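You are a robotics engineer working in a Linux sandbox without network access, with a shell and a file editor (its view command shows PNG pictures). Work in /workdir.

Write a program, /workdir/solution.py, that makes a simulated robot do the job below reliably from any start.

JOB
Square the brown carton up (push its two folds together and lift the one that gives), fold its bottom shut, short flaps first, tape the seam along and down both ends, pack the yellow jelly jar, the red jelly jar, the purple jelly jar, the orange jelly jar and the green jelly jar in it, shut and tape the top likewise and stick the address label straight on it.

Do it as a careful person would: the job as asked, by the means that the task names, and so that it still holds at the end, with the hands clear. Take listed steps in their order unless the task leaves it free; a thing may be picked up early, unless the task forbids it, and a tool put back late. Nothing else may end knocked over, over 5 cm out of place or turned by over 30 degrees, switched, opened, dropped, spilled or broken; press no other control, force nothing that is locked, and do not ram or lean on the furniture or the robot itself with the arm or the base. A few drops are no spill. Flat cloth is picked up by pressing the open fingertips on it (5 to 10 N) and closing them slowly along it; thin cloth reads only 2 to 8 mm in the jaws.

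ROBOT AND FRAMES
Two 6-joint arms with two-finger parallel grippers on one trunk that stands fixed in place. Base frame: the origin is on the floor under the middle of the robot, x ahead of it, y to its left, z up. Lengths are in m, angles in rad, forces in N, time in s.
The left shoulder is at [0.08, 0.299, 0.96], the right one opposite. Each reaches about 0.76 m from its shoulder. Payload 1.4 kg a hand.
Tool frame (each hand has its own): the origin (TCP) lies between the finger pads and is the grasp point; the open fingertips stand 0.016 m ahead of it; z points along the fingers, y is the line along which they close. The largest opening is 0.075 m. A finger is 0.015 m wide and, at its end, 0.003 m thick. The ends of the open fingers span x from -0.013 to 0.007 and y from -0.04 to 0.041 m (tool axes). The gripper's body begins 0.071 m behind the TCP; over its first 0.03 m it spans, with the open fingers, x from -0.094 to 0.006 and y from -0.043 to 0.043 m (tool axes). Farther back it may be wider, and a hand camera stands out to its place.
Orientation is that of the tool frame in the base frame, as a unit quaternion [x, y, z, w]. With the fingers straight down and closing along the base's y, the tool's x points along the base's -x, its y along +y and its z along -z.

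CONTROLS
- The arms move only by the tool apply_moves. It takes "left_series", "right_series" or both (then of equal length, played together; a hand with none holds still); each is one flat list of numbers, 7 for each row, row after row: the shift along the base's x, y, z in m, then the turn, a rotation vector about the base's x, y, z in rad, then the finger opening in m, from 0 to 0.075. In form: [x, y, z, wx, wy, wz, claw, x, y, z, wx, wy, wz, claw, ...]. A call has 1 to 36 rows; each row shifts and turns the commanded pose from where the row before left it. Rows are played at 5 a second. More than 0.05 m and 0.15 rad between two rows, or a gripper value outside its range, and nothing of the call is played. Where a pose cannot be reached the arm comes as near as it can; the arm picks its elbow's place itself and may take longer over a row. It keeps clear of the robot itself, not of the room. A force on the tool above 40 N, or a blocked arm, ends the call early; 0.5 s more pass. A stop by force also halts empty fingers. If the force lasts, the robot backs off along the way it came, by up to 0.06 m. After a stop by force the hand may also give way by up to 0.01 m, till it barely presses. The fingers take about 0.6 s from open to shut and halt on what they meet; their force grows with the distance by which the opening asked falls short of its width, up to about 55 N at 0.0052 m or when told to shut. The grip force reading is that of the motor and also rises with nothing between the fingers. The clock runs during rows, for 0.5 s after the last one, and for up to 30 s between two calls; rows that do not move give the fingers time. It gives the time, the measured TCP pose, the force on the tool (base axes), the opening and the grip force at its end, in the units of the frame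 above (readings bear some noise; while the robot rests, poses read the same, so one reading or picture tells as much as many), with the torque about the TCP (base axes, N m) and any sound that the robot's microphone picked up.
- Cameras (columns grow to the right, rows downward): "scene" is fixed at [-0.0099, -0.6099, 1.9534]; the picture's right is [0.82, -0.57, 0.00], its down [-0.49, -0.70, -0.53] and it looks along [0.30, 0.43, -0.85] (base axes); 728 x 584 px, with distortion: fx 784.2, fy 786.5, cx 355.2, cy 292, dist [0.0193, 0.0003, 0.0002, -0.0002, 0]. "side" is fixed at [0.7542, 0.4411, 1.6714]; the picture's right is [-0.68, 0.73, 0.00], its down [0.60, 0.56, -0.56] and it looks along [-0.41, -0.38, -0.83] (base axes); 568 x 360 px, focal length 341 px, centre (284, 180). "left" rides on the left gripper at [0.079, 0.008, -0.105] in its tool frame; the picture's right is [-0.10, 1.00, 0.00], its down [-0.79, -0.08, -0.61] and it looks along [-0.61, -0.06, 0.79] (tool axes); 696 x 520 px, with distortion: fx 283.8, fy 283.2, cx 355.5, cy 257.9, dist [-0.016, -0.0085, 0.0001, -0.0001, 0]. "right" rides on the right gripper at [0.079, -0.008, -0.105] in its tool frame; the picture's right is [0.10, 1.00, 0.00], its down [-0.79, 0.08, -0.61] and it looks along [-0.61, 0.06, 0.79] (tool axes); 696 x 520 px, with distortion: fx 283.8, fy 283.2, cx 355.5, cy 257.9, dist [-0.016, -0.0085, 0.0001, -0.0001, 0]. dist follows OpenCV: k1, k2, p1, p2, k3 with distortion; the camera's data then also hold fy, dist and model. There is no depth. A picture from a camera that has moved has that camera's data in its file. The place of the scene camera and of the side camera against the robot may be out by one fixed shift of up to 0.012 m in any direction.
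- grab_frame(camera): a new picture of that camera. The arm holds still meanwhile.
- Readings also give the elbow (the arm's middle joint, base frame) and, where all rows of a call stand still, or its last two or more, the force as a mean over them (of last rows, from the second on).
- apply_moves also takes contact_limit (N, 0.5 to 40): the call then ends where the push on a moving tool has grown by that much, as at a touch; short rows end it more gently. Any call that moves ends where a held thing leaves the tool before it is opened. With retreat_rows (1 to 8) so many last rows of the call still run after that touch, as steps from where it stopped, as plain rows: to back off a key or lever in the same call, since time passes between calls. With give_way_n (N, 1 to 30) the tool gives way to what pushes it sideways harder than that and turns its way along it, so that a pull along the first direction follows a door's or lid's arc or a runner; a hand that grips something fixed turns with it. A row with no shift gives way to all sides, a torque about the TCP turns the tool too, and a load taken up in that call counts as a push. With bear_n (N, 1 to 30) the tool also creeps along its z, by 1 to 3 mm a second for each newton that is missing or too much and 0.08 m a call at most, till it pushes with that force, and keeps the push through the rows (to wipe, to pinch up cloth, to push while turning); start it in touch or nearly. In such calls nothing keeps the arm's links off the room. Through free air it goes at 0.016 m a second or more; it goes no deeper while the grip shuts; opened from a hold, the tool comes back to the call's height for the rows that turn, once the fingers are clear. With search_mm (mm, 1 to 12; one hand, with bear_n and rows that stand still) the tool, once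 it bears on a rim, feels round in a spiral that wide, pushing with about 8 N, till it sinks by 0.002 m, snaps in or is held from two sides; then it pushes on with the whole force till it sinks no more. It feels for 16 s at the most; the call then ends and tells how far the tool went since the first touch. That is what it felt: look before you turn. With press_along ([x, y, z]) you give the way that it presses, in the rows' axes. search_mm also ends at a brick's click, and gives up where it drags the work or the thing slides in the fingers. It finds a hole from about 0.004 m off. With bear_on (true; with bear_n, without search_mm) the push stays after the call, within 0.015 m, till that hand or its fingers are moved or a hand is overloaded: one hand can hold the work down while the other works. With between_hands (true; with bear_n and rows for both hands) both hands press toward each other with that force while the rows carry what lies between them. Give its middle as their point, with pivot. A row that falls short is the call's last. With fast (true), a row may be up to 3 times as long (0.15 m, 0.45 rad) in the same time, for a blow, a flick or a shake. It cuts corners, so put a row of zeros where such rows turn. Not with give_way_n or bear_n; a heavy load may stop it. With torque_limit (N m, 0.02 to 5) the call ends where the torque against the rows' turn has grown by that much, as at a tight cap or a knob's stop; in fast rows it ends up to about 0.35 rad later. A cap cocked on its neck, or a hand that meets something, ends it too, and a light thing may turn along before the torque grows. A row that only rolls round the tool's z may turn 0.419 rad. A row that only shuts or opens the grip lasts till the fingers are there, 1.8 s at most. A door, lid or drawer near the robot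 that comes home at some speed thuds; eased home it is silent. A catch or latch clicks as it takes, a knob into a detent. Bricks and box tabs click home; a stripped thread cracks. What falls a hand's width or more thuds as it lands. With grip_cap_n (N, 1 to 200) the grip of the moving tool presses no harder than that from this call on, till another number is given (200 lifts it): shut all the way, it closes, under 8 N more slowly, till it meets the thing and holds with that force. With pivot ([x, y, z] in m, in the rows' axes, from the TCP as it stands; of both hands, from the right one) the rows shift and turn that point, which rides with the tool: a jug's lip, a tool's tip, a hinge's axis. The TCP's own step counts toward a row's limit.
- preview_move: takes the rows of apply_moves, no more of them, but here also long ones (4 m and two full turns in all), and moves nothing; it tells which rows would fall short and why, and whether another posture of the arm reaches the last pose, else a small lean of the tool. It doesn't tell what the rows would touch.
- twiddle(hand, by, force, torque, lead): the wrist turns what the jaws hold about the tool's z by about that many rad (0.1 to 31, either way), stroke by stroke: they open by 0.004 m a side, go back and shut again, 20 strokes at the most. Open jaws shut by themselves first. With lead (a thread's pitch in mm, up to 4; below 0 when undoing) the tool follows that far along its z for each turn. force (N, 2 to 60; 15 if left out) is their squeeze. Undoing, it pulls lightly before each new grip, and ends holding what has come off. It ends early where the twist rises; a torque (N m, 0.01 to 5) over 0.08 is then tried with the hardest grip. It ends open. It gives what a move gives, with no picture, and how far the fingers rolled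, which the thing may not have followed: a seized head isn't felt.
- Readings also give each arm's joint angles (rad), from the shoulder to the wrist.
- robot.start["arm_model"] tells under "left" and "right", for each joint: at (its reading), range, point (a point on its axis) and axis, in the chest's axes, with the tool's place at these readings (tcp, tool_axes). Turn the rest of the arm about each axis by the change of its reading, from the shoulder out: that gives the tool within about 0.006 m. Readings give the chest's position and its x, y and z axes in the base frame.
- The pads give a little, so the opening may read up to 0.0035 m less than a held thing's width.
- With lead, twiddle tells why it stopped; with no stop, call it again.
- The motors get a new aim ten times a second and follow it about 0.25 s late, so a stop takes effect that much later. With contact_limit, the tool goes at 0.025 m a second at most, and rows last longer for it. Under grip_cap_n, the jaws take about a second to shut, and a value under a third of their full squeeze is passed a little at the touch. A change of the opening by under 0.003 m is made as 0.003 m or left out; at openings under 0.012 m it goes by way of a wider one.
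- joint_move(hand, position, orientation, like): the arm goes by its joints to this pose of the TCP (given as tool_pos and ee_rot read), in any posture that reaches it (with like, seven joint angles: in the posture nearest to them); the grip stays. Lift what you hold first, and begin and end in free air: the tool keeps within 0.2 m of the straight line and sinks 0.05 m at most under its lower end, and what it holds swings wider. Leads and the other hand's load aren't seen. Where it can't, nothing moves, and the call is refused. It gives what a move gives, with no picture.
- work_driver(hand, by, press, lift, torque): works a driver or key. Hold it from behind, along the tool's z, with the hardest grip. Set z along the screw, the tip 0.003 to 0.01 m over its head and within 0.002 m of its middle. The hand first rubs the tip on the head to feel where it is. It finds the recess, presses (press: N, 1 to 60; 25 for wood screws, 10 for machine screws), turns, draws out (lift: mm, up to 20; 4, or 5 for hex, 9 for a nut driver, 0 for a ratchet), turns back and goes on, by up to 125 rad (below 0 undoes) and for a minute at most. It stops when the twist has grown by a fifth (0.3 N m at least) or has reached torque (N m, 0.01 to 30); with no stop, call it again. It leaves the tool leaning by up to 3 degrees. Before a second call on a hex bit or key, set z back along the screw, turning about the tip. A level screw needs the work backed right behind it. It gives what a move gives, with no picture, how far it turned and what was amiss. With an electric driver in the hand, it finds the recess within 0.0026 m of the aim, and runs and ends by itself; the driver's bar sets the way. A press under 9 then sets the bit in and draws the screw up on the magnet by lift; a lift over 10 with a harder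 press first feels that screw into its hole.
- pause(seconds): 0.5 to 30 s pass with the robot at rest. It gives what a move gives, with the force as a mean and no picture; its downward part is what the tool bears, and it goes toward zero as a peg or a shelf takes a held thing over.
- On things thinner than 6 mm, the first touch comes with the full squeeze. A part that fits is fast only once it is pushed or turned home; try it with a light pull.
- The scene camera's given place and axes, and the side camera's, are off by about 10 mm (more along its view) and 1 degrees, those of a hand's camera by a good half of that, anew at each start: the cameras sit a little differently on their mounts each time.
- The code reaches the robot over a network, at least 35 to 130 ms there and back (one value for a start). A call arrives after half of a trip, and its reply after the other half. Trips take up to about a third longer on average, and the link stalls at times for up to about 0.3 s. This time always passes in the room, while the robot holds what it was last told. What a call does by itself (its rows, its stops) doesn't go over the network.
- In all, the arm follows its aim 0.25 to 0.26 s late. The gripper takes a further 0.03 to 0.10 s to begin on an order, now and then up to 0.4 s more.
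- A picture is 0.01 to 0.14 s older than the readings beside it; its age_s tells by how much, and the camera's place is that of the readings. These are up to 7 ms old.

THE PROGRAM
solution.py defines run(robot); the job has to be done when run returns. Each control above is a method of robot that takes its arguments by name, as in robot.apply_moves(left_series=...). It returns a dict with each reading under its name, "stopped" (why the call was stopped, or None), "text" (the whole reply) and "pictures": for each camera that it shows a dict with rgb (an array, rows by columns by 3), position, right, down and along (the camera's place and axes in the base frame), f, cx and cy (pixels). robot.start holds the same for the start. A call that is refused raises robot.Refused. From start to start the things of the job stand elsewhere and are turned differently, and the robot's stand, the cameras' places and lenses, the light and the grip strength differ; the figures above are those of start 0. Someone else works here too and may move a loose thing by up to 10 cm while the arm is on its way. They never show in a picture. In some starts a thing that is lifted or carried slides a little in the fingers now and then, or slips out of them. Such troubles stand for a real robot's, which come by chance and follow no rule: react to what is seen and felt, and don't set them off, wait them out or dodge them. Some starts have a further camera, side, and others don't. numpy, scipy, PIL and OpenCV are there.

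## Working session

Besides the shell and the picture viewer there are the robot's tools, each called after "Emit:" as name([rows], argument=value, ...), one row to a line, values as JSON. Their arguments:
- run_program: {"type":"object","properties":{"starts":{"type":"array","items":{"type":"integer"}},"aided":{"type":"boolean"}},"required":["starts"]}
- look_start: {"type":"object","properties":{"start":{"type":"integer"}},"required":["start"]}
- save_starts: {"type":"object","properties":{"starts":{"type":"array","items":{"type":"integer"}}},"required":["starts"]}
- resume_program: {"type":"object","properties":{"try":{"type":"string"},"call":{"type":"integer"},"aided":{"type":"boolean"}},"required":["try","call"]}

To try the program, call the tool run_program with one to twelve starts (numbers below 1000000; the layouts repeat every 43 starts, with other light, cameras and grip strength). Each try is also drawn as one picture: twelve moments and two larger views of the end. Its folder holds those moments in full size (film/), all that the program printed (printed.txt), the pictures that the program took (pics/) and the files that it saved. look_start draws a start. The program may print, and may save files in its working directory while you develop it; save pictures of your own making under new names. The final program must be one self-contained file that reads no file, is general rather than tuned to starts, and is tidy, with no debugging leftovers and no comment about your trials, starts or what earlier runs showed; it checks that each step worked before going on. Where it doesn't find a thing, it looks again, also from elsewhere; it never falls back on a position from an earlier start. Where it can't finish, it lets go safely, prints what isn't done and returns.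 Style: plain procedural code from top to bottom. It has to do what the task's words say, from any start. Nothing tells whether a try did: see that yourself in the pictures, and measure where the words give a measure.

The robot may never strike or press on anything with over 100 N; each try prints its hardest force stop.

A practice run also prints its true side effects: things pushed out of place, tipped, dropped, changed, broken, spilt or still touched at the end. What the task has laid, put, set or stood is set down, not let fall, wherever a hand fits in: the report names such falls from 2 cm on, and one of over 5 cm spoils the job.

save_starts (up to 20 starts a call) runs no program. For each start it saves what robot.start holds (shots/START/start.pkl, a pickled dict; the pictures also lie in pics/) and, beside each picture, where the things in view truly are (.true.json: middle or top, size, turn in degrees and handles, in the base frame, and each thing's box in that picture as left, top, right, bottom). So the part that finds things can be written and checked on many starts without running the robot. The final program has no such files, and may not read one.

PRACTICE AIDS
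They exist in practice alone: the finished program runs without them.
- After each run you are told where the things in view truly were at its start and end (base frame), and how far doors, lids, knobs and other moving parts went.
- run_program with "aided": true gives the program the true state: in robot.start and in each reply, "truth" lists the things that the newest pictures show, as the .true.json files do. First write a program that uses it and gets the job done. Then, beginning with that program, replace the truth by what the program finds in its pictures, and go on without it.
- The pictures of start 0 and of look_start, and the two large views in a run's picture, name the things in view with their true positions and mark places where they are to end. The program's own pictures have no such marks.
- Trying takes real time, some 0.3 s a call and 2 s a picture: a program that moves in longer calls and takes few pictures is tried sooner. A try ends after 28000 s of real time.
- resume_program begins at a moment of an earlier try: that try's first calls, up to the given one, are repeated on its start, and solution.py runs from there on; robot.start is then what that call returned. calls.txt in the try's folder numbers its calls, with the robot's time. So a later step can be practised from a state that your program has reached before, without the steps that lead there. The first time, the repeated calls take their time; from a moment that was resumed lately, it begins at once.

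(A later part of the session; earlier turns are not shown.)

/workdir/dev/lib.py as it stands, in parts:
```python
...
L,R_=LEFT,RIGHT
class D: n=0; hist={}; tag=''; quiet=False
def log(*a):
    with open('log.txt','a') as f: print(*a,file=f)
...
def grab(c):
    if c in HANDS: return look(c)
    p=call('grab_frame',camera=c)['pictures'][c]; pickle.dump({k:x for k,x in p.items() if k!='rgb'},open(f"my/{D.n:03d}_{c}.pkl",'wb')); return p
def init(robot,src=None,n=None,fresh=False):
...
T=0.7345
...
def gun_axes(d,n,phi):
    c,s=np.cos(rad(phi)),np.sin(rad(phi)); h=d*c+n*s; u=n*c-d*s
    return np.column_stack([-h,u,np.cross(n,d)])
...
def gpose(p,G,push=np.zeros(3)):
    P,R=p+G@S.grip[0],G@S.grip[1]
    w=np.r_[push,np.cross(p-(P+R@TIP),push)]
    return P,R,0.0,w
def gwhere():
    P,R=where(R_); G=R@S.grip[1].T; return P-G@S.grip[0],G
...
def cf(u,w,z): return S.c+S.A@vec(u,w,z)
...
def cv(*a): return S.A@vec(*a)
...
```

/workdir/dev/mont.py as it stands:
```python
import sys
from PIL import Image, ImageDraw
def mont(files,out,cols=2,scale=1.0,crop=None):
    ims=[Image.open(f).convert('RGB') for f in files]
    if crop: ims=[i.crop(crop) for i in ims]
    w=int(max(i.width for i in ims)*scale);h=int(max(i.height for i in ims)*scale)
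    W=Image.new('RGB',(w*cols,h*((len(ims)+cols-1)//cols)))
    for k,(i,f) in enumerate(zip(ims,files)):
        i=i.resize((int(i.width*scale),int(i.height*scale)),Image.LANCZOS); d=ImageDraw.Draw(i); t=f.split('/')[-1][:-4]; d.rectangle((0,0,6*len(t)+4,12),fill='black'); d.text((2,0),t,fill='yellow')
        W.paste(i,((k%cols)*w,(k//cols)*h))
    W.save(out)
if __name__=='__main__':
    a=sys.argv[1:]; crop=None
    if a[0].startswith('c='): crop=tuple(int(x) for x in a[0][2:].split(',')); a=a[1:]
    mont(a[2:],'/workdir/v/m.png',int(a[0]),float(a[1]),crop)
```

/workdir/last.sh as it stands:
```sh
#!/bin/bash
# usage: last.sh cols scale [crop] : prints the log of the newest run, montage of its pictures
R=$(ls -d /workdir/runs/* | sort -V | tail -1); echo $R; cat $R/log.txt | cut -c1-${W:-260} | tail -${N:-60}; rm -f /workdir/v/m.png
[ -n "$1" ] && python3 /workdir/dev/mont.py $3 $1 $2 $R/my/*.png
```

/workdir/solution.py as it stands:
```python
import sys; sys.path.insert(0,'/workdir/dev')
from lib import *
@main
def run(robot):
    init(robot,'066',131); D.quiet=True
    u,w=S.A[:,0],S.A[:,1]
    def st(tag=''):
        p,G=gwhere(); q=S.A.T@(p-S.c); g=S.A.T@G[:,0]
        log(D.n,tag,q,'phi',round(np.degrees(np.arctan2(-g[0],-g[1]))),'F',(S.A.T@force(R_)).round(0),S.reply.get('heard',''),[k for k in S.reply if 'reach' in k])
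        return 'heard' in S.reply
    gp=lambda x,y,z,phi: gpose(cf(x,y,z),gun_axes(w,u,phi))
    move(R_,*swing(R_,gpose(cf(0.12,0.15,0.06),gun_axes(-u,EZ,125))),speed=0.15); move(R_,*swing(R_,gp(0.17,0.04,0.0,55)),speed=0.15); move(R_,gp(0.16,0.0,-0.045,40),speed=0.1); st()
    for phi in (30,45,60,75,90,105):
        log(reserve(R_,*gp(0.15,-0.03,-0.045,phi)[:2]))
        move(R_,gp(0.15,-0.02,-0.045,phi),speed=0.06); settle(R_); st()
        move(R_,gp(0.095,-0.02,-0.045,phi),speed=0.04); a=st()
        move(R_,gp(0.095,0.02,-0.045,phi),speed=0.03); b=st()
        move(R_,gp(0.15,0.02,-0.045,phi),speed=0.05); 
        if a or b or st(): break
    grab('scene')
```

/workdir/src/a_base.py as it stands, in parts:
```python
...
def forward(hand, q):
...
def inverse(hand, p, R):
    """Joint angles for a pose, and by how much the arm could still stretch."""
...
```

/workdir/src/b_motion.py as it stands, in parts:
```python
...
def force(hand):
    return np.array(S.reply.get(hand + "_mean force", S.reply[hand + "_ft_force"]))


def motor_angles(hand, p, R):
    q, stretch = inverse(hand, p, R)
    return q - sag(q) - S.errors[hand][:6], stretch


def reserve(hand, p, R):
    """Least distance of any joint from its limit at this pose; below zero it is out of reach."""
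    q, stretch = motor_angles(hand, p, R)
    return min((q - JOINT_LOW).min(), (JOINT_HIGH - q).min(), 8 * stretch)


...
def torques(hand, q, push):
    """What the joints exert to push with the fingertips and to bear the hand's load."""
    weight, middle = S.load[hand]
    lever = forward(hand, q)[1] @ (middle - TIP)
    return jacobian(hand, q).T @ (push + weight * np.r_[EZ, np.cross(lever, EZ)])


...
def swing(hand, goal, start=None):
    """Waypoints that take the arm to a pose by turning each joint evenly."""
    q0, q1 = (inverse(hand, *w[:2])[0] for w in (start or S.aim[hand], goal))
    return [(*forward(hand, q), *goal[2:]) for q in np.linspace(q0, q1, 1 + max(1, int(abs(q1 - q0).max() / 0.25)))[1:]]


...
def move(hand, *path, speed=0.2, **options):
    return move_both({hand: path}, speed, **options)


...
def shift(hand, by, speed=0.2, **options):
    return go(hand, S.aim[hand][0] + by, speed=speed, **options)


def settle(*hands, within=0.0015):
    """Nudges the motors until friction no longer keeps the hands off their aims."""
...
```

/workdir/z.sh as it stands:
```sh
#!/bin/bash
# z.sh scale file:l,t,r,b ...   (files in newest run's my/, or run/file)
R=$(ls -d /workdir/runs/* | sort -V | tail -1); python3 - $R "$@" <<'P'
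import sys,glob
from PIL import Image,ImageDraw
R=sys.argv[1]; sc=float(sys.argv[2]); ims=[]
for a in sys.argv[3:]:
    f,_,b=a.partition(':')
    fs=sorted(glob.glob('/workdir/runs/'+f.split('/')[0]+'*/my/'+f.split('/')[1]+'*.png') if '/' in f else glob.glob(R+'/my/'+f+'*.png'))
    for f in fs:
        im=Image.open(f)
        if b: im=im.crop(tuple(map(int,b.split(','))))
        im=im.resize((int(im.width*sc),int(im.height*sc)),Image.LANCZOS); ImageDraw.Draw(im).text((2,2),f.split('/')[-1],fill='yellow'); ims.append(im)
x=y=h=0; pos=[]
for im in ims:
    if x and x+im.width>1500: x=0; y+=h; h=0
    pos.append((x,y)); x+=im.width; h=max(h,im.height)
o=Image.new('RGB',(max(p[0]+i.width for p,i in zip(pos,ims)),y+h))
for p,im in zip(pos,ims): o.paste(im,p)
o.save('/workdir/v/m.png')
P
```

```bash
cd /workdir; W=150 ./last.sh; ./z.sh 2.5 '*scene:220,220,480,440'
```

```text
/workdir/runs/069_start17
134  [ 0.175 -0.016 -0.042] phi 40 F [ 0. -1. -3.]  []
0.14614108405990445
138  [ 0.151 -0.021 -0.046] phi 30 F [ 0.  0. -4.]  []
139  [ 0.126 -0.039 -0.049] phi 27 F [ 9. -4. -5.]  []
140  [ 0.127 -0.004 -0.053] phi 26 F [ 7. -3. -5.]  []
141  [ 0.15   0.017 -0.049] phi 30 F [ 0. -2. -4.]  []
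0.4014353840333824
142  [ 0.15  -0.021 -0.045] phi 45 F [-0.  2. -3.]  []
143  [ 0.126 -0.04  -0.061] phi 42 F [10. -2. -5.]  []
144  [ 0.126 -0.009 -0.06 ] phi 41 F [ 5.  1. -4.]  []
145  [ 0.151  0.018 -0.048] phi 45 F [-2.  1. -2.]  []
0.6114174261833925
147  [ 0.15  -0.021 -0.045] phi 60 F [-0.  1. -4.]  []
148  [ 0.126 -0.039 -0.073] phi 59 F [ 9. -3. -6.]  []
149  [ 0.127 -0.01  -0.074] phi 58 F [ 8. -6. -6.]  []
150  [ 0.148  0.019 -0.048] phi 60 F [-3.  3. -4.]  []
0.40831304054881024
153  [ 0.149 -0.022 -0.044] phi 75 F [-1. -1. -4.]  []
154  [ 0.128 -0.028 -0.079] phi 76 F [ 8. -1. -5.]  []
155  [ 0.129  0.003 -0.083] phi 75 F [ 5. -2. -4.]  []
156  [ 0.151  0.021 -0.049] phi 76 F [-1.  1. -4.]  []
0.30466045567331346
#157 [256] R[0.229 -0.231 0.878] e[49 -19 9] r10 F[5 -4 -3] o22 g56 right hand out of reach,:row 7 (row 7: the arm would meet the robot's body; short 
#158 [257] settle R[0.229 -0.231 0.878] e[48 -19 10] r10 F[6 -4 0] o22 g56 right hand out of reach,:row 1 (row 1: the arm would meet the robot's body;
#159 [257] settle R[0.228 -0.231 0.878] e[48 -19 9] r11 F[6 -3 -2] o22 g56 right hand out of reach,:row 1 (row 1: the arm would meet the robot's body;
161  [ 0.135  0.007 -0.024] phi 83 F [-1.  5. -2.]  []
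162  [ 0.124  0.008 -0.066] phi 86 F [ 8.  4. -2.]  []
163  [ 0.124  0.012 -0.072] phi 87 F [ 3. -3. -2.]  []
164  [ 0.146  0.022 -0.046] phi 87 F [-2.  2.  0.]  []
0.33270139824634715
#165 [267] R[0.22 -0.236 0.874] e[73 -67 5] r15 F[3 -1 0] o22 g56 right hand out of reach,:row 3 (row 3: the arm would meet the robot's body; short by
169  [ 0.146  0.029 -0.038] phi 91 F [-0.  3. -0.]  []
170  [ 0.123  0.016 -0.068] phi 92 F [ 5.  3. -2.]  []
171  [ 0.122  0.035 -0.077] phi 92 F [ 4. -2. -5.]  []
172  [ 0.147  0.048 -0.054] phi 91 F [-2.  0. -4.]  []
```

View /workdir/v/m.png

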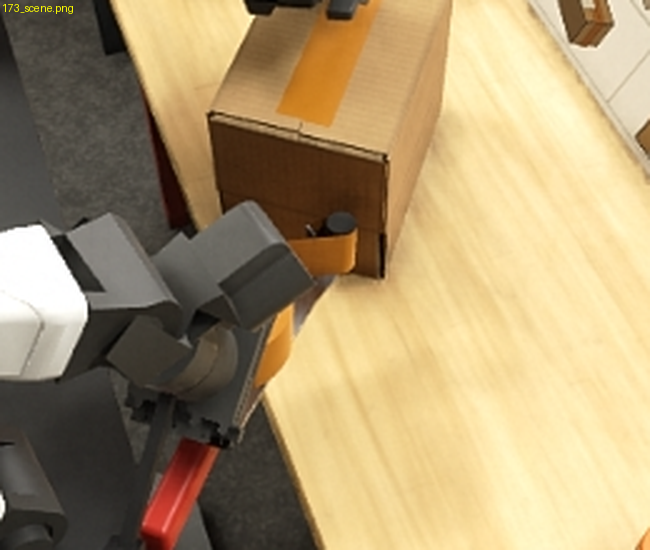

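```bash
cd /workdir; for r in 052 059; do tail -n +5 runs/$r*/solution.py | cut -c1-220; grep -v settle runs/$r*/log.txt | sed 's/C\[.*\] y/y/; s/bb:.*//; s/o22 g5.//' | cut -c1-130; done; ls runs/055*/my runs/059*/my runs/052*/my; ./z.sh 2.5 '052/*scene:240,220,440,400' '059/*scene:240,220,440,400'
```

```text
    init(robot,'051',102)
    u=S.A[:,0]
    G=gun_axes(EZ,u,40)
    move(R_,gpose(cf(0.135,0,-0.045),G),speed=0.06); gcf()
    move(R_,gpose(cf(0.1245,0,-0.045),G,-5*u),speed=0.04); gcf(); grab('side')
    move(R_,gpose(cf(0.1245,0,-0.02),G,-5*u),speed=0.04); gcf()
    move(R_,gpose(cf(0.1245,0,0.0),G,-4*u),speed=0.04); gcf(); grab('side')
    G=gun_axes(-u,EZ,125)
    move(R_,gpose(cf(0.12,0,0.012),G,-2*u-2*EZ),gpose(cf(0.105,0,0.0145),G,-5*EZ),speed=0.04); gcf()
    move(R_,gpose(cf(0.03,0,0.0145),G,-5*EZ),speed=0.04); gcf(); grab('side')
    move(R_,gpose(cf(0.03,0,0.06),G),speed=0.04); gcf(); grab('side'); grab('scene')
    log([t['name'] for t in S.reply['truth']])
#103 [168] R[0.255 -0.191 1.004] e[-3 -2 1] r3 F[1 -3 -5]  y-130 t90 
  roller  [ 0.144 -0.    -0.051] ga [-0.61  0.01 -0.79] gn [ 0.01 -1.   -0.02] F [ 1.6  2.7 -4.6]
#104 [169] R[0.26 -0.18 0.999] e[-3 1 -3] r2 F[-2 -6 -4]  y-129 t90 
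  roller  [ 0.129 -0.005 -0.052] ga [-0.62 -0.   -0.78] gn [ 0.02 -1.   -0.01] F [ 5.8  2.2 -4.5]
#106 [171] R[0.262 -0.173 1.018] e[-1 8 -9] r3 F[1 -4 -6]  y-129 t90 
  roller  [ 0.113 -0.01  -0.022] ga [-0.68 -0.02 -0.73] gn [ 0.01 -1.    0.02] F [ 2.7  2.9 -6.3]
#107 [172] R[0.263 -0.168 1.03 ] e[0 12 -18] r7 F[3 -5 -8]  y-128 t90 
  roller  [ 0.101 -0.015 -0.   ] ga [-0.72 -0.04 -0.69] gn [-0.01 -1.    0.07] F [ 1.8  5.4 -7.8]
#109 [174] R[0.277 -0.153 1.049] e[-5 2 -26] r6 F[2 2 -6]  heard:rip y-128 t90 
  roller  [ 0.117 -0.016 -0.022] ga [-0.51 -0.06 -0.86] gn [-0.   -1.    0.07] F [-2.5  0.6 -5.8]
#110 [177] R[0.312 -0.114 1.041] e[-14 -20 -34] r22 F[-2 -7 -6]  heard:snap, rip y-128 t90 
  roller  [ 0.119 -0.01  -0.062] ga [-0.23 -0.05 -0.97] gn [ 0.01 -1.    0.05] F [ 7.3  2.2 -5.7]
#112 [179] R[0.326 -0.092 1.09 ] e[-1 2 -31] r13 F[0 -12 -9] o23 g56 y-125 t90 
  roller  [ 0.062 -0.018  0.003] ga [-0.39 -0.07 -0.92] gn [ 0.05 -1.    0.06] F [ 9.8  6.7 -8.7]
['brown carton', 'jelly jar', 'brown carton inside', 'jelly jar', 'jelly jar', 'jelly jar', 'jelly jar', 'address label', 'brown c
    init(robot,'058',106)
    u=S.A[:,0]; f=5; hold=S.aim[L]
    G=rot_z(rad(2))@gun_axes(EZ,u,35)
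    for a,z in ((0,-0.005),(0,0.003),(25,0.0035),(50,0.0035),(75,0.0035),(90,0.0035)):
        n=u*np.cos(rad(a))+EZ*np.sin(rad(a))
        move_both({R_:[gpose(cf(0.1135,0.006,z)+0.011*n,G,-f*n)],L:[pose(L,push=-17*EZ+0.6*f*u*np.cos(rad(a)))]},speed=0.03); gcf(a)
        if S.reply.get('heard'): grab('scene')
    for x in (0.10,0.085):
        move(R_,gpose(cf(x,0.006,0.0145),G,-f*EZ),speed=0.03); gcf()
    grab('scene')
    move(R_,gpose(cf(x,0.006,0.0145),G),gpose(cf(x,0.006,0.04),G),speed=0.03); gcf()
    grab('side'); grab('scene')
#107 [174] R[0.275 -0.174 1.049] e[-4 2 -7] r3 F[-4 -5 -7]  L[0.432 0.051 0.928] e[-1 -4 -1] r1 F[1 1 17] o40 g1 y-130 t90 
  roller 0 [ 0.128 -0.007 -0.014] ga [-0.56 -0.06 -0.83] gn [ 0.05 -1.    0.04] F [ 6.7 -0.5 -7. ]
#108 [176] R[0.282 -0.16 1.071] e[3 16 7] r8 F[1 -1 -4]  L[0.432 0.051 0.928] e[-1 -4 -1] r1 F[2 1 17] o40 g1 y-130 t90 
  roller 0 [ 0.092 -0.009  0.03 ] ga [-0.67 -0.07 -0.74] gn [ 0.03 -1.    0.06] F [ 0.2  1.  -4.2]
#109 [176] R[0.281 -0.161 1.067] e[1 14 -2] r6 F[1 0 -3]  L[0.432 0.05 0.928] e[0 -5 -1] r1 F[0 2 17] o40 g1 y-130 t90 
  roller 25 [ 0.1   -0.011  0.018] ga [-0.64 -0.07 -0.77] gn [ 0.04 -1.    0.05] F [-0.9  0.4 -3.1]
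#110 [177] R[0.28 -0.163 1.067] e[-2 10 -6] r4 F[0 -1 -3]  L[0.432 0.05 0.928] e[-1 -5 -2] r1 F[0 1 16] o40 g0 heard:rip y-130 t90
  roller 50 [ 0.109 -0.011  0.011] ga [-0.6  -0.07 -0.8 ] gn [ 0.05 -1.    0.05] F [ 0.8  0.4 -2.9]
#112 [179] R[0.282 -0.164 1.072] e[-2 5 -4] r2 F[-2 1 0]  L[0.432 0.05 0.928] e[-1 -5 -2] r1 F[-1 1 16] o40 g0 y-130 t90 
  roller 75 [ 0.113 -0.005  0.011] ga [-0.57 -0.05 -0.82] gn [ 0.05 -1.    0.03] F [-0.  -1.9  0.5]
#113 [179] R[0.28 -0.169 1.064] e[-6 -2 -11] r7 F[0 0 -2]  L[0.432 0.05 0.927] e[-1 -5 -2] r1 F[-5 1 15] o40 g0 y-130 t90 
  roller 90 [ 0.135 -0.004 -0.012] ga [-0.48 -0.05 -0.88] gn [ 0.07 -1.    0.02] F [-0.3  0.1 -2.4]
#114 [181] R[0.284 -0.16 1.051] e[-9 -4 -25] r10 F[0 -1 -3]  heard:snap y-130 t90 
  roller  [ 0.135 -0.011 -0.031] ga [-0.43 -0.08 -0.9 ] gn [ 0.08 -1.    0.04] F [ 0.2  0.8 -2.8]
#115 [182] R[0.292 -0.151 1.049] e[-11 -7 -27] r11 F[-1 -4 -6]  y-130 t90 
  roller  [ 0.128 -0.01  -0.037] ga [-0.41 -0.07 -0.91] gn [ 0.08 -1.    0.04] F [ 3.4  1.7 -6.1]
#117 [184] R[0.3 -0.144 1.097] e[-2 0 -4] r2 F[1 -3 -7]  heard:rip y-130 t90 
  roller  [ 0.092 -0.     0.03 ] ga [-0.54 -0.04 -0.84] gn [ 0.05 -1.    0.02] F [ 2.   2.3 -7.3]
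runs/052_start17/my:
105_side.pkl
105_side.png
108_side.pkl
108_side.png
111_side.pkl
111_side.png
113_side.pkl
113_side.png
114_scene.pkl
114_scene.png

runs/055_start17/my:
108_scene.pkl
108_scene.png
110_scene.pkl
110_scene.png
112_scene.pkl
112_scene.png
113_side.pkl
113_side.png

runs/059_start17/my:
111_scene.pkl
111_scene.png
116_scene.pkl
116_scene.png
118_side.pkl
118_side.png
119_scene.pkl
119_scene.png
```

View /workdir/v/m.png

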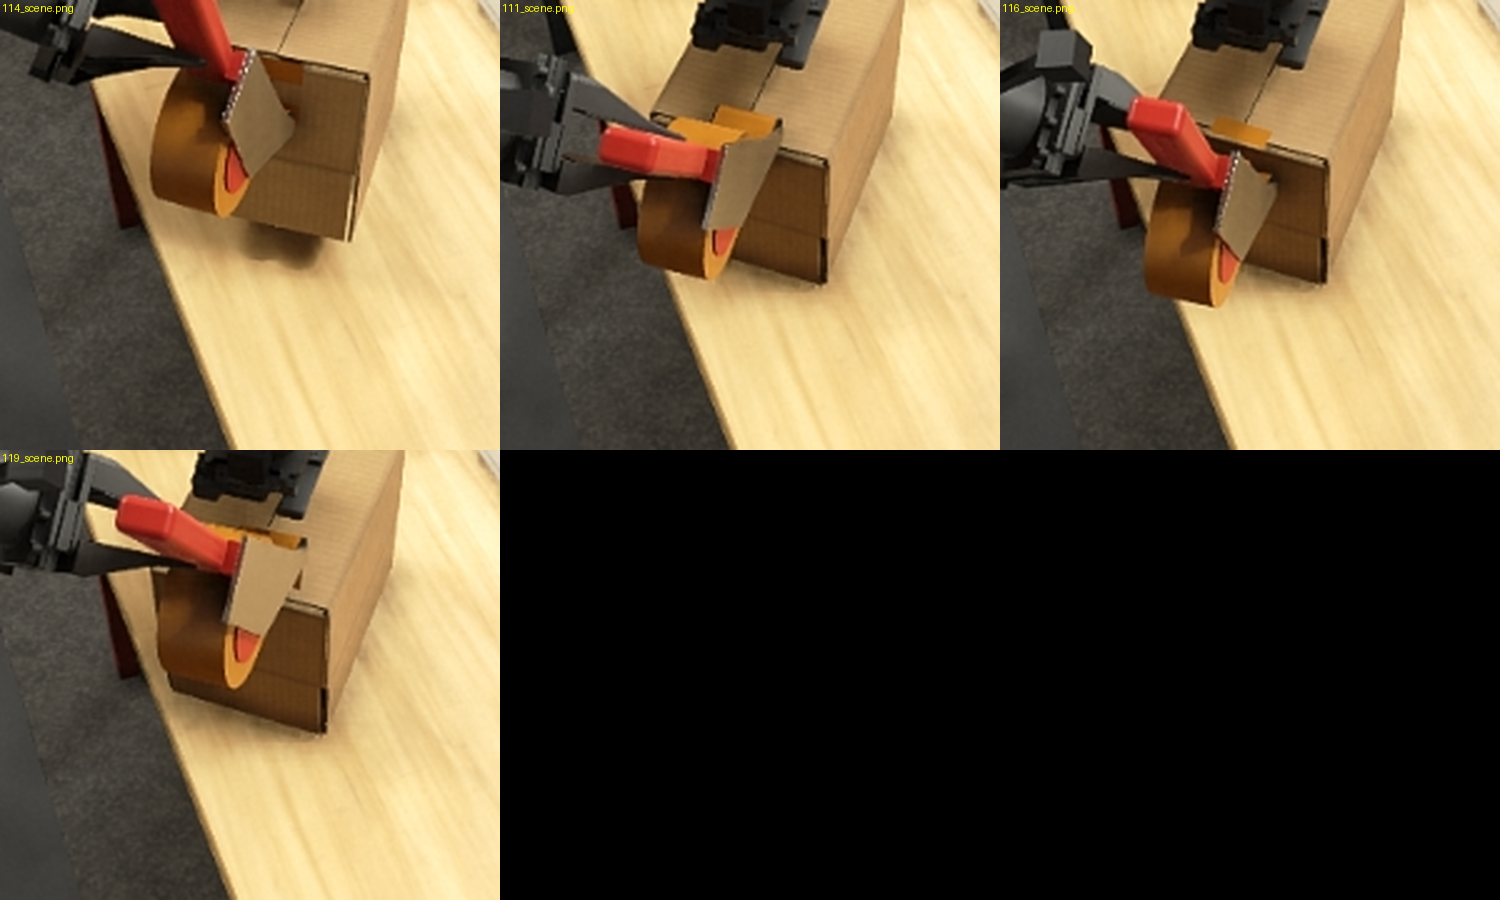

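```bash
cd /workdir; cat > solution.py <<'E'
import sys; sys.path.insert(0,'/workdir/dev')
from lib import *
@main
def run(robot):
    init(robot,'069',134); D.quiet=True
    u,w=S.A[:,0],S.A[:,1]
    def st(n,d,tag=''):
        p,G=gwhere(); q=S.A.T@(p-S.c); h=-G[:,0]
        log(D.n,tag,q,'phi',round(np.degrees(np.arctan2(h@n,h@d))),'skew',round(np.degrees(G[:,2]@n),1),'F',(S.A.T@force(R_)).round(0),S.reply.get('heard',''))
        return 'heard' in S.reply
    def trial(o,n,d,phi,f=5):
        gp=lambda x,y,f=0: gpose(o+n*(0.011+x)+d*y,gun_axes(d,n,phi),-f*n)
        move(R_,gp(0.03,0),speed=0.08); settle(R_)
        move(R_,gp(0.002,0),gp(0.002,0,f),speed=0.03); a=st(n,d,'press')
        move(R_,gp(0.002,0.02,f),speed=0.03); a|=st(n,d,'fwd')
        move(R_,gp(0.002,-0.02,f),speed=0.03); a|=st(n,d,'back')
        move(R_,gp(0.002,-0.02),gp(0.03,-0.02),speed=0.05); a|=st(n,d,'off')
        return a
    for phi in (45,72):
        if trial(cf(0.1135,0.02,-0.04),u,w,phi): grab('scene'); return
    shift(R_,cv(0.03,0.12,0),speed=0.1)
    for phi in (115,90,60):
        move(R_,gpose(cf(0.12,0.14,-0.04),gun_axes(-u,w,phi)),speed=0.1)
        if trial(cf(0.0,0.0785,-0.04),w,-u,phi,4): break
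    grab('scene')
E
```

```text
(no output)
```

Emit:
resume_program(try="runs/069_start17", call=134)

```text
start 17: the program ran to its end; ended at 239 s after 15 calls; force stops 0; side effects: pc carton front bottom is still touched; pc gun is still touched; picture: runs/070_start17/film.png
truly, at the start (base frame, m): brown carton middle [0.445, 0.085, 0.742], turned -90.0 degrees; jelly jar middle [0.331, 0.439, 0.772], turned 65.0 degrees; brown carton inside top [0.4, 0.085, 0.818], turned -90.0 degrees; jelly jar middle [0.409, 0.342, 0.772], turned -115.0 degrees; jelly jar middle [0.426, 0.441, 0.772], turned -154.0 degrees; jelly jar middle [0.51, -0.43, 0.772], turned -110.0 degrees; jelly jar middle [0.369, -0.496, 0.772], turned 27.0 degrees; address label middle [0.54, 0.305, 0.815], turned -90.0 degrees; red tape gun middle [0.489, -0.303, 0.769], turned 5.0 degrees; parcel twine middle [0.61, -0.49, 0.778], turned -90.0 degrees; brown carton right bottom flap middle [0.36, -0.1, 0.744], turned to -0.0 degrees (shut 90.0, open 0.0); gift tag box middle [0.57, 0.535, 0.755], turned -82.0 degrees; brown carton right wall middle [0.445, -0.1, 0.744], turned to 2.0 degrees (shut 90.0, open 0.0); brown carton back bottom flap middle [0.356, -0.065, 0.751], turned to 0.0 degrees (shut 90.0, open 0.0); brown carton back wall middle [0.445, -0.065, 0.751], turned to 178.0 degrees (shut 90.0, open 0.0); label feeder middle [0.566, 0.305, 0.777], turned -90.0 degrees
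truly, at the end (base frame, m): brown carton middle [0.364, 0.08, 0.866], turned -128.0 degrees; jelly jar middle [0.331, 0.439, 0.772], turned 65.0 degrees; brown carton inside top [0.425, 0.033, 0.911], turned -128.0 degrees; jelly jar middle [0.409, 0.342, 0.772], turned -115.0 degrees; jelly jar middle [0.426, 0.441, 0.772], turned -154.0 degrees; jelly jar middle [0.51, -0.43, 0.772], turned -110.0 degrees; jelly jar middle [0.369, -0.496, 0.772], turned 27.0 degrees; address label middle [0.54, 0.305, 0.815], turned -90.0 degrees; brown carton left bottom flap middle [0.469, 0.09, 0.913], turned to 90.0 degrees (shut 90.0, open 0.0); brown carton front bottom flap middle [0.395, 0.056, 0.917], turned to 90.3 degrees (shut 90.0, open 0.0); brown carton back bottom flap middle [0.454, 0.007, 0.917], turned to 89.8 degrees (shut 90.0, open 0.0); red tape gun middle [0.306, -0.299, 0.871], turned 70.0 degrees; brown carton left wall middle [0.493, 0.12, 0.866], turned to 88.9 degrees (shut 90.0, open 0.0); brown carton back wall middle [0.484, -0.017, 0.866], turned to 91.1 degrees (shut 90.0, open 0.0); brown carton right bottom flap middle [0.379, -0.027, 0.913], turned to 90.0 degrees (shut 90.0, open 0.0); brown carton left top flap middle [0.494, 0.12, 0.782], turned to -1.3 degrees (shut 90.0, open 0.0)
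truly, parts that move: brown carton right bottom flap turns from 90 (shut) to 0 (open) degrees: -0 at the start, -0 to 90 on the way, 90 at the end; brown carton right wall turns from 90 (shut) to 0 (open) degrees: 2 at the start, 2 to 2 on the way, 2 at the end; brown carton back bottom flap turns from 90 (shut) to 0 (open) degrees: 0 at the start, 0 to 89.9 on the way, 89.8 at the end; brown carton back wall turns from 90 (shut) to 0 (open) degrees: 178 at the start, 91.1 to 178 on the way, 91.1 at the end; brown carton left bottom flap turns from 90 (shut) to 0 (open) degrees: 90 at the start, 90 to 90 on the way, 90 at the end; brown carton front bottom flap turns from 90 (shut) to 0 (open) degrees: 90.3 at the start, 90.3 to 90.3 on the way, 90.3 at the end; brown carton left wall turns from 90 (shut) to 0 (open) degrees: 88.9 at the start, 88.9 to 88.9 on the way, 88.9 at the end; brown carton left top flap turns from 90 (shut) to 0 (open) degrees: -1.3 at the start, -1.3 to -1.3 on the way, -1.3 at the end
```

```bash
cd /workdir; W=150 ./last.sh; ./z.sh 2.5 '*scene:220,220,480,440'
```

```text
/workdir/runs/070_start17
140 press [ 0.13   0.017 -0.041] phi 45 skew -0.4 F [ 9. -2. -4.] 
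141 fwd [ 0.128  0.03  -0.039] phi 44 skew -0.3 F [ 5. -3. -5.] 
142 back [ 0.128  0.002 -0.041] phi 45 skew -0.4 F [ 5.  5. -4.] 
143 off [ 0.151 -0.002 -0.039] phi 45 skew 0.2 F [ 0. -2. -5.] 
145 press [ 0.128  0.019 -0.039] phi 72 skew 0.2 F [ 7.  2. -3.] 
146 fwd [ 0.128  0.031 -0.04 ] phi 72 skew 0.1 F [ 6. -5. -6.] 
147 back [ 0.128  0.002 -0.039] phi 73 skew -0.0 F [ 6.  2. -3.] 
148 off [ 0.155 -0.    -0.04 ] phi 72 skew -0.1 F [-2. -1. -5.] 
  !reserve right -0.46 [-0.13  1.26  0.24  1.99  0.32 -2.16]
Traceback (most recent call last):
  File "/workdir/dev/lib.py", line 74, in run
    try: f(robot)
         ~^^^^^^^
  File "solution.py", line 23, in run
    move(R_,gpose(cf(0.12,0.14,-0.04),gun_axes(-u,w,phi)),speed=0.1)
    ~~~~^^^^^^^^^^^^^^^^^^^^^^^^^^^^^^^^^^^^^^^^^^^^^^^^^^^^^^^^^^^^
  File "/workdir/src/b_motion.py", line 154, in move
    return move_both({hand: path}, speed, **options)
  File "/workdir/src/b_motion.py", line 150, in move_both
    return play(rows_along(paths, speed), **options)
  File "/workdir/dev/lib.py", line 40, in play
    if reserve(h,*m[:2])<-0.08: raise Trouble('reach')
                                ^^^^^^^^^^^^^^^^^^^^^^
lib.Trouble: reach
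Traceback (most recent call last):
  File "<stdin>", line 15, in <module>
ValueError: max() iterable argument is empty
```

View /workdir/v/m.png

```text
The path /workdir/v/m.png does not exist. Please provide a valid path.
```

```bash
cd /workdir; cat > dev/t.py <<'E'
import sys; sys.path.insert(0,'/workdir/dev')
from lib import *
def load(run,n):
    f=open(glob.glob(f'/workdir/runs/{run}*')[0]+'/hist.pkl','rb'); H={}
    try:
        while 1: k,v=pickle.load(f); H[k]=v
    except EOFError: pass
    vars(S).update(pickle.loads(H[n]))
E
python3 - <<'E'
import sys; sys.path.insert(0,'/workdir/dev')
from t import *
load('069',134); u=S.A[:,0]
for x,z in ((0.03,0.012),(0.12,0.012),(0.125,-0.05)):
  for phi in (20,30,40,50,60,70):
    P,R=gpose(cf(x,0.03,z),gun_axes(u,EZ,phi))[:2]; print(x,z,phi,P,round(reserve(R_,P,R),2),motor_angles(R_,P,R)[0].round(2))
E
```

```text
0.03 0.012 20 [ 0.332 -0.145  1.023] -0.85 [ 0.06  0.86  1.23  2.39  1.07 -0.89]
0.03 0.012 30 [ 0.344 -0.129  1.053] -0.89 [ 0.1   0.87  1.03  2.43  1.06 -0.59]
0.03 0.012 40 [ 0.358 -0.109  1.079] -1.0 [ 0.15  0.97  0.7   2.54  1.04 -0.31]
0.03 0.012 50 [ 0.375 -0.085  1.1  ] -1.19 [ 0.2   1.15  0.24  2.72  1.01 -0.06]
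0.03 0.012 60 [ 0.394 -0.059  1.116] -1.15 [0.25 1.13 0.24 2.68 0.97 0.16]
0.03 0.012 70 [ 0.415 -0.031  1.126] -1.12 [0.3  1.13 0.24 2.66 0.93 0.36]
0.12 0.012 20 [ 0.279 -0.218  1.023] -0.77 [-0.14  0.68  1.58  2.31  0.88 -0.99]
0.12 0.012 30 [ 0.291 -0.202  1.053] -0.81 [-0.09  0.65  1.45  2.35  0.89 -0.73]
0.12 0.012 40 [ 0.306 -0.182  1.079] -0.87 [-0.02  0.66  1.27  2.41  0.89 -0.47]
0.12 0.012 50 [ 0.323 -0.158  1.1  ] -0.95 [ 0.05  0.74  1.02  2.49  0.88 -0.22]
0.12 0.012 60 [ 0.342 -0.132  1.116] -1.11 [0.11 0.91 0.62 2.65 0.87 0.02]
0.12 0.012 70 [ 0.362 -0.104  1.126] -1.27 [0.18 1.09 0.24 2.8  0.84 0.23]
0.125 -0.05 20 [ 0.276 -0.222  0.961] -0.58 [-0.16  0.8   1.65  2.12  0.87 -1.  ]
0.125 -0.05 30 [ 0.288 -0.206  0.991] -0.61 [-0.1   0.74  1.57  2.15  0.88 -0.74]
0.125 -0.05 40 [ 0.303 -0.186  1.017] -0.66 [-0.03  0.72  1.43  2.19  0.88 -0.48]
0.125 -0.05 50 [ 0.32  -0.162  1.038] -0.72 [ 0.04  0.75  1.25  2.25  0.87 -0.23]
0.125 -0.05 60 [ 0.339 -0.136  1.054] -0.81 [0.1  0.84 1.   2.34 0.86 0.01]
0.125 -0.05 70 [ 0.359 -0.108  1.064] -0.99 [0.17 1.03 0.58 2.53 0.84 0.23]
```

```bash
cd /workdir; python3 - <<'E'
import sys; sys.path.insert(0,'/workdir/dev')
from t import *
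load('069',134); u=S.A[:,0]
for az in (150,165,180,195):
  print(az,[(phi,float(round(reserve(R_,*gpose(cf(0.05,0.03,0.012),gun_axes(azv(az),EZ,phi))[:2]),2))) for phi in (20,30,40,50,60,70,80)],gpose(cf(0.05,0.03,0.012),gun_axes(azv(az),EZ,45))[0])
for phi in (100,110,120,125,130):
  for x in (0.08,0,-0.08): print(phi,x,round(reserve(R_,*gpose(cf(x,0.09,-0.04),gun_axes(-u,S.A[:,1],phi))[:2]),2),end='; ')
E
```

```text
150 [(20, 0.01), (30, -0.17), (40, -0.32), (50, -0.45), (60, -0.56), (70, -0.66), (80, -0.75)] [0.318 0.046 1.09 ]
165 [(20, 0.08), (30, -0.06), (40, -0.18), (50, -0.29), (60, -0.38), (70, -0.46), (80, -0.52)] [0.306 0.016 1.09 ]
180 [(20, 0.18), (30, 0.08), (40, -0.0), (50, -0.07), (60, -0.12), (70, -0.16), (80, -0.18)] [ 0.303 -0.015  1.09 ]
195 [(20, 0.3), (30, 0.36), (40, 0.36), (50, 0.35), (60, 0.35), (70, 0.35), (80, 0.17)] [ 0.307 -0.047  1.09 ]
100 0.08 -0.47; 100 0 -0.76; 100 -0.08 -1.2; 110 0.08 -0.44; 110 0 -0.43; 110 -0.08 -0.86; 120 0.08 -0.04; 120 0 -0.33; 120 -0.08 -0.51; 125 0.08 0.08; 125 0 -0.1; 125 -0.08 -0.33; 130 0.08 0.18; 130 0 0.08; 130 -0.08 -0.2; 
```

```bash
cd /workdir; python3 - <<'E'
s=open('solution.py').read()
s=s[:s.index("    for phi in (45,72)")]+'''    move(R_,gpose(cf(0.17,0.12,-0.04),gun_axes(w,u,40)),speed=0.1)
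    a=trial(cf(0.06,0.0785,-0.04),w,-u,126,4); grab('scene')
    if a: return
    shift(R_,vec(0,-0.03,0.08),speed=0.1)
    d=azv(198)
    move(R_,*swing(R_,gpose(cf(0.06,0.045,0.07),gun_axes(d,EZ,45))),speed=0.1)
    for phi in (45,75):
        if trial(cf(0.06,0.04,0.0),EZ,d,phi,4): break
    grab('scene')
'''
open('solution.py','w').write(s)
E
```

```text
(no output)
```

Emit:
resume_program(try="runs/069_start17", call=134)

```text
start 17: the program ran to its end; ended at 231 s after 11 calls; force stops 0; side effects: pc carton front bottom is still touched; pc gun is still touched; picture: runs/071_start17/film.png
truly, at the start (base frame, m): brown carton middle [0.445, 0.085, 0.742], turned -90.0 degrees; jelly jar middle [0.331, 0.439, 0.772], turned 65.0 degrees; brown carton inside top [0.4, 0.085, 0.818], turned -90.0 degrees; jelly jar middle [0.409, 0.342, 0.772], turned -115.0 degrees; jelly jar middle [0.426, 0.441, 0.772], turned -154.0 degrees; jelly jar middle [0.51, -0.43, 0.772], turned -110.0 degrees; jelly jar middle [0.369, -0.496, 0.772], turned 27.0 degrees; address label middle [0.54, 0.305, 0.815], turned -90.0 degrees; red tape gun middle [0.489, -0.303, 0.769], turned 5.0 degrees; parcel twine middle [0.61, -0.49, 0.778], turned -90.0 degrees; brown carton right bottom flap middle [0.36, -0.1, 0.744], turned to -0.0 degrees (shut 90.0, open 0.0); gift tag box middle [0.57, 0.535, 0.755], turned -82.0 degrees; brown carton right wall middle [0.445, -0.1, 0.744], turned to 2.0 degrees (shut 90.0, open 0.0); brown carton back bottom flap middle [0.356, -0.065, 0.751], turned to 0.0 degrees (shut 90.0, open 0.0); brown carton back wall middle [0.445, -0.065, 0.751], turned to 178.0 degrees (shut 90.0, open 0.0); label feeder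 middle [0.566, 0.305, 0.777], turned -90.0 degrees
truly, at the end (base frame, m): brown carton middle [0.358, 0.084, 0.866], turned -130.0 degrees; jelly jar middle [0.331, 0.439, 0.772], turned 65.0 degrees; brown carton inside top [0.417, 0.035, 0.911], turned -130.0 degrees; jelly jar middle [0.409, 0.342, 0.772], turned -115.0 degrees; jelly jar middle [0.426, 0.441, 0.772], turned -154.0 degrees; jelly jar middle [0.51, -0.43, 0.772], turned -110.0 degrees; jelly jar middle [0.369, -0.496, 0.772], turned 27.0 degrees; address label middle [0.54, 0.305, 0.815], turned -90.0 degrees; brown carton left bottom flap middle [0.463, 0.091, 0.913], turned to 90.0 degrees (shut 90.0, open 0.0); brown carton front bottom flap middle [0.387, 0.06, 0.917], turned to 90.3 degrees (shut 90.0, open 0.0); brown carton back bottom flap middle [0.445, 0.009, 0.917], turned to 89.8 degrees (shut 90.0, open 0.0); red tape gun middle [0.465, -0.245, 0.874], turned 105.0 degrees; brown carton left wall middle [0.488, 0.12, 0.866], turned to 88.9 degrees (shut 90.0, open 0.0); brown carton back wall middle [0.475, -0.016, 0.866], turned to 91.1 degrees (shut 90.0, open 0.0); brown carton right bottom flap middle [0.37, -0.023, 0.913], turned to 90.0 degrees (shut 90.0, open 0.0); brown carton left top flap middle [0.488, 0.121, 0.781], turned to -1.3 degrees (shut 90.0, open 0.0)
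truly, parts that move: brown carton right bottom flap turns from 90 (shut) to 0 (open) degrees: -0 at the start, -0 to 90 on the way, 90 at the end; brown carton right wall turns from 90 (shut) to 0 (open) degrees: 2 at the start, 2 to 2 on the way, 2 at the end; brown carton back bottom flap turns from 90 (shut) to 0 (open) degrees: 0 at the start, 0 to 89.9 on the way, 89.8 at the end; brown carton back wall turns from 90 (shut) to 0 (open) degrees: 178 at the start, 91.1 to 178 on the way, 91.1 at the end; brown carton left bottom flap turns from 90 (shut) to 0 (open) degrees: 90 at the start, 90 to 90 on the way, 90 at the end; brown carton front bottom flap turns from 90 (shut) to 0 (open) degrees: 90.3 at the start, 90.3 to 90.3 on the way, 90.3 at the end; brown carton left wall turns from 90 (shut) to 0 (open) degrees: 88.9 at the start, 88.9 to 88.9 on the way, 88.9 at the end; brown carton left top flap turns from 90 (shut) to 0 (open) degrees: -1.3 at the start, -1.3 to -1.3 on the way, -1.3 at the end
```

```bash
cd /workdir; W=150 ./last.sh; ./z.sh 2.5 '*scene:220,200,500,440'
```

```text
/workdir/runs/071_start17
  !reserve right -0.05 [-0.04  0.93  0.86  1.58  0.38 -1.86]
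  !reserve right -0.05 [-0.04  0.93  0.86  1.58  0.38 -1.86]
  !reserve right -0.05 [-0.04  0.93  0.86  1.58  0.38 -1.86]
  !reserve right -0.05 [-0.04  0.93  0.86  1.58  0.38 -1.86]
  !reserve right -0.05 [-0.04  0.93  0.86  1.58  0.38 -1.86]
  !reserve right -0.02 [-0.03  0.9   0.92  1.56  0.38 -1.85]
141 press [ 0.06   0.088 -0.041] phi 125 skew 0.2 F [-3.  6. -4.] 
142 fwd [ 0.038  0.088 -0.04 ] phi 124 skew -1.0 F [ 4.  0. -5.] 
143 back [ 0.075  0.083 -0.039] phi 125 skew 0.9 F [-1.  5. -4.] 
  !reserve right -0.01 [-0.07  0.87  0.98  1.55  0.38 -1.9 ]
144 off [ 0.07   0.123 -0.04 ] phi 126 skew -1.4 F [ 4. -6. -5.] 
  !reserve right -0.56 [-0.14  1.08  0.24  2.1   0.37 -1.97]
Traceback (most recent call last):
  File "/workdir/dev/lib.py", line 74, in run
    try: f(robot)
         ~^^^^^^^
  File "solution.py", line 22, in run
    shift(R_,vec(0,-0.03,0.08),speed=0.1)
    ~~~~~^^^^^^^^^^^^^^^^^^^^^^^^^^^^^^^^
  File "/workdir/src/b_motion.py", line 162, in shift
    return go(hand, S.aim[hand][0] + by, speed=speed, **options)
  File "/workdir/src/b_motion.py", line 158, in go
    return move(hand, pose(hand, p, R, claw, push), speed=speed, **options)
  File "/workdir/src/b_motion.py", line 154, in move
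    return move_both({hand: path}, speed, **options)
  File "/workdir/src/b_motion.py", line 150, in move_both
    return play(rows_along(paths, speed), **options)
  File "/workdir/dev/lib.py", line 40, in play
    if reserve(h,*m[:2])<-0.08: raise Trouble('reach')
                                ^^^^^^^^^^^^^^^^^^^^^^
lib.Trouble: reach
```

View /workdir/v/m.png

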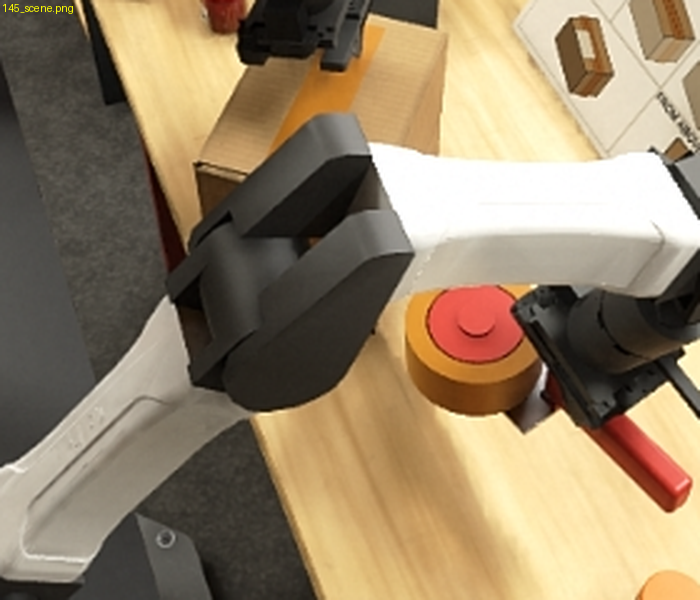

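```bash
cd /workdir; python3 - <<'E'
s=open('solution.py').read()
s=s[:s.index("    move(R_,gpose(cf(0.17,0.12,-0.04)")]+'''    d=azv(198)
    move(R_,*swing(R_,gpose(cf(0.13,0.16,0.07),gun_axes(azv(205),EZ,45))),speed=0.1)
    move(R_,gpose(cf(0.06,0.045,0.07),gun_axes(d,EZ,45)),speed=0.1)
    for phi in (45,75):
        if trial(cf(0.06,0.04,0.0),EZ,d,phi,4): break
    grab('scene'); grab('side')
'''
open('solution.py','w').write(s)
E
```

```text
(no output)
```

Emit:
resume_program(try="runs/069_start17", call=134)

```text
start 17: the program ran to its end; ended at 215 s after 0 calls; force stops 0; side effects: pc carton front bottom is still touched; pc gun is still touched; picture: runs/072_start17/film.png
truly, at the start (base frame, m): brown carton middle [0.445, 0.085, 0.742], turned -90.0 degrees; jelly jar middle [0.331, 0.439, 0.772], turned 65.0 degrees; brown carton inside top [0.4, 0.085, 0.818], turned -90.0 degrees; jelly jar middle [0.409, 0.342, 0.772], turned -115.0 degrees; jelly jar middle [0.426, 0.441, 0.772], turned -154.0 degrees; jelly jar middle [0.51, -0.43, 0.772], turned -110.0 degrees; jelly jar middle [0.369, -0.496, 0.772], turned 27.0 degrees; address label middle [0.54, 0.305, 0.815], turned -90.0 degrees; red tape gun middle [0.489, -0.303, 0.769], turned 5.0 degrees; parcel twine middle [0.61, -0.49, 0.778], turned -90.0 degrees; brown carton right bottom flap middle [0.36, -0.1, 0.744], turned to -0.0 degrees (shut 90.0, open 0.0); gift tag box middle [0.57, 0.535, 0.755], turned -82.0 degrees; brown carton right wall middle [0.445, -0.1, 0.744], turned to 2.0 degrees (shut 90.0, open 0.0); brown carton back bottom flap middle [0.356, -0.065, 0.751], turned to 0.0 degrees (shut 90.0, open 0.0); brown carton back wall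 middle [0.445, -0.065, 0.751], turned to 178.0 degrees (shut 90.0, open 0.0); label feeder middle [0.566, 0.305, 0.777], turned -90.0 degrees
truly, at the end (base frame, m): brown carton middle [0.363, 0.08, 0.866], turned -130.0 degrees; jelly jar middle [0.331, 0.439, 0.772], turned 65.0 degrees; brown carton inside top [0.422, 0.031, 0.911], turned -130.0 degrees; jelly jar middle [0.409, 0.342, 0.772], turned -115.0 degrees; jelly jar middle [0.426, 0.441, 0.772], turned -154.0 degrees; jelly jar middle [0.51, -0.43, 0.772], turned -110.0 degrees; jelly jar middle [0.369, -0.496, 0.772], turned 27.0 degrees; address label middle [0.54, 0.305, 0.815], turned -90.0 degrees; brown carton left bottom flap middle [0.468, 0.087, 0.913], turned to 90.0 degrees (shut 90.0, open 0.0); brown carton front bottom flap middle [0.392, 0.056, 0.917], turned to 90.3 degrees (shut 90.0, open 0.0); brown carton back bottom flap middle [0.45, 0.005, 0.917], turned to 89.8 degrees (shut 90.0, open 0.0); red tape gun middle [0.282, -0.243, 0.871], turned 102.0 degrees; brown carton left wall middle [0.492, 0.116, 0.866], turned to 88.9 degrees (shut 90.0, open 0.0); brown carton back wall middle [0.48, -0.02, 0.866], turned to 91.1 degrees (shut 90.0, open 0.0); brown carton right bottom flap middle [0.375, -0.027, 0.913], turned to 90.0 degrees (shut 90.0, open 0.0); brown carton left top flap middle [0.493, 0.117, 0.782], turned to -1.3 degrees (shut 90.0, open 0.0)
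truly, parts that move: brown carton right bottom flap turns from 90 (shut) to 0 (open) degrees: -0 at the start, -0 to 90 on the way, 90 at the end; brown carton right wall turns from 90 (shut) to 0 (open) degrees: 2 at the start, 2 to 2 on the way, 2 at the end; brown carton back bottom flap turns from 90 (shut) to 0 (open) degrees: 0 at the start, 0 to 89.9 on the way, 89.8 at the end; brown carton back wall turns from 90 (shut) to 0 (open) degrees: 178 at the start, 91.1 to 178 on the way, 91.1 at the end; brown carton left bottom flap turns from 90 (shut) to 0 (open) degrees: 90 at the start, 90 to 90 on the way, 90 at the end; brown carton front bottom flap turns from 90 (shut) to 0 (open) degrees: 90.3 at the start, 90.3 to 90.3 on the way, 90.3 at the end; brown carton left wall turns from 90 (shut) to 0 (open) degrees: 88.9 at the start, 88.9 to 88.9 on the way, 88.9 at the end; brown carton left top flap turns from 90 (shut) to 0 (open) degrees: -1.3 at the start, -1.3 to -1.3 on the way, -1.3 at the end
```

```bash
cd /workdir; W=150 ./last.sh; ./z.sh 2.5 '*scene:220,200,500,440' '*side:270,110,470,240'
```

```text
/workdir/runs/072_start17
  !reserve right -0.87 [-0.21  0.62  0.97  2.4   1.11 -0.01]
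Traceback (most recent call last):
  File "/workdir/dev/lib.py", line 74, in run
    try: f(robot)
         ~^^^^^^^
  File "solution.py", line 20, in run
    move(R_,*swing(R_,gpose(cf(0.13,0.16,0.07),gun_axes(azv(205),EZ,45))),speed=0.1)
    ~~~~^^^^^^^^^^^^^^^^^^^^^^^^^^^^^^^^^^^^^^^^^^^^^^^^^^^^^^^^^^^^^^^^^^^^^^^^^^^^
  File "/workdir/src/b_motion.py", line 154, in move
    return move_both({hand: path}, speed, **options)
  File "/workdir/src/b_motion.py", line 150, in move_both
    return play(rows_along(paths, speed), **options)
  File "/workdir/dev/lib.py", line 40, in play
    if reserve(h,*m[:2])<-0.08: raise Trouble('reach')
                                ^^^^^^^^^^^^^^^^^^^^^^
lib.Trouble: reach
Traceback (most recent call last):
  File "<stdin>", line 15, in <module>
ValueError: max() iterable argument is empty
```

View /workdir/v/m.png

```text
The path /workdir/v/m.png does not exist. Please provide a valid path.
```

```bash
cd /workdir; cat > dev/dry.py <<'E'
"dry run of solution.py on a kinematic stand-in: catches reach problems and typos"
import sys,os,pickle,glob,shutil,re
os.makedirs('/tmp/dry',exist_ok=True); os.chdir('/tmp/dry'); [os.remove(f) for f in glob.glob('*.*')]
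sys.path.insert(0,'/workdir/dev'); import lib; from lib import *
class Fake:
    class Refused(Exception): pass
    def __init__(s):
        s.start=pickle.load(open(f'/workdir/shots/{os.environ.get("START",17)}/start.pkl','rb')); s.r=dict(s.start); s.t=0; s.pics=s.start['pictures']; s.r.pop('pictures'); s.r['truth']=[]; s.r['stopped']=None
    def sync(s):
        for h in HANDS:
            p,R=S.command[h]; q=inverse(h,p,R)[0]
            if S.aim[h][3].any() or S.load[h][0]: q=q-torques(h,q,S.aim[h][3])/STIFFNESS
            k=SIDE[h]; p,R=forward(h,q)
            s.r[h+'_joint angles']=[-k*q[0],q[1],0,q[2],q[3],k*q[4]+np.pi/2,-k*q[5]]; s.r[h+'_tool_pos']=p.tolist(); s.r[h+'_ee_rot']=Rotation.from_matrix(R).as_quat().tolist(); s.r[h+'_opening']=S.aim[h][2]; S.joints[h]=q
        S.reply=s.r
    def apply_moves(s,**k): s.r['time_s']+=0.5+max(len(v) for n,v in k.items() if 'series' in n)/35; return s.r
    def joint_move(s,**k): return s.r
    def pause(s,**k): return s.r
    def grab_frame(s,camera): return {**s.r,'pictures':{camera:s.pics[camera]}}
F=Fake(); _p=lib._play
def _play(rows,**k): r=_p(rows,**k); F.sync(); return r
lib._play=_play; _i=lib.init
def init(*a,**k): _i(*a,**k); F.sync()
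lib.init=init
g={}; exec(open(sys.argv[1] if len(sys.argv)>1 else '/workdir/solution.py').read(),g); g['run'](F)
t=open('log.txt').read() if os.path.exists('log.txt') else ''
if os.environ.get('V'): print(t)
else:
    bad=[l for l in t.split('\n') if '!' in l]; print('\n'.join(bad[:8])); 
    if 'Error' in t or 'Trouble' in t: print(t[-900:])
    print('dry: calls',D.n,'time',round(F.r['time_s']))
E
sed -i 's/cf(0.13,0.16,0.07),gun_axes(azv(205),EZ,45)/cf(0.10,0.10,0.05),gun_axes(azv(215),EZ,35)/' solution.py; python3 dev/dry.py
```

```text
  !reserve right -0.76 [-0.12  0.54  1.34  2.29  1.12 -0.34]
  !reserve right -0.76 [-0.12  0.54  1.34  2.29  1.12 -0.34]
Traceback (most recent call last):
  File "/workdir/dev/lib.py", line 74, in run
    try: f(robot)
         ~^^^^^^^
  File "<string>", line 20, in run
  File "/workdir/src/b_motion.py", line 154, in move
    return move_both({hand: path}, speed, **options)
  File "/workdir/src/b_motion.py", line 150, in move_both
    return play(rows_along(paths, speed), **options)
  File "/workdir/dev/lib.py", line 40, in play
    if reserve(h,*m[:2])<-0.08: raise Trouble('reach')
                                ^^^^^^^^^^^^^^^^^^^^^^
lib.Trouble: reach


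dry: calls 134 time 0
```

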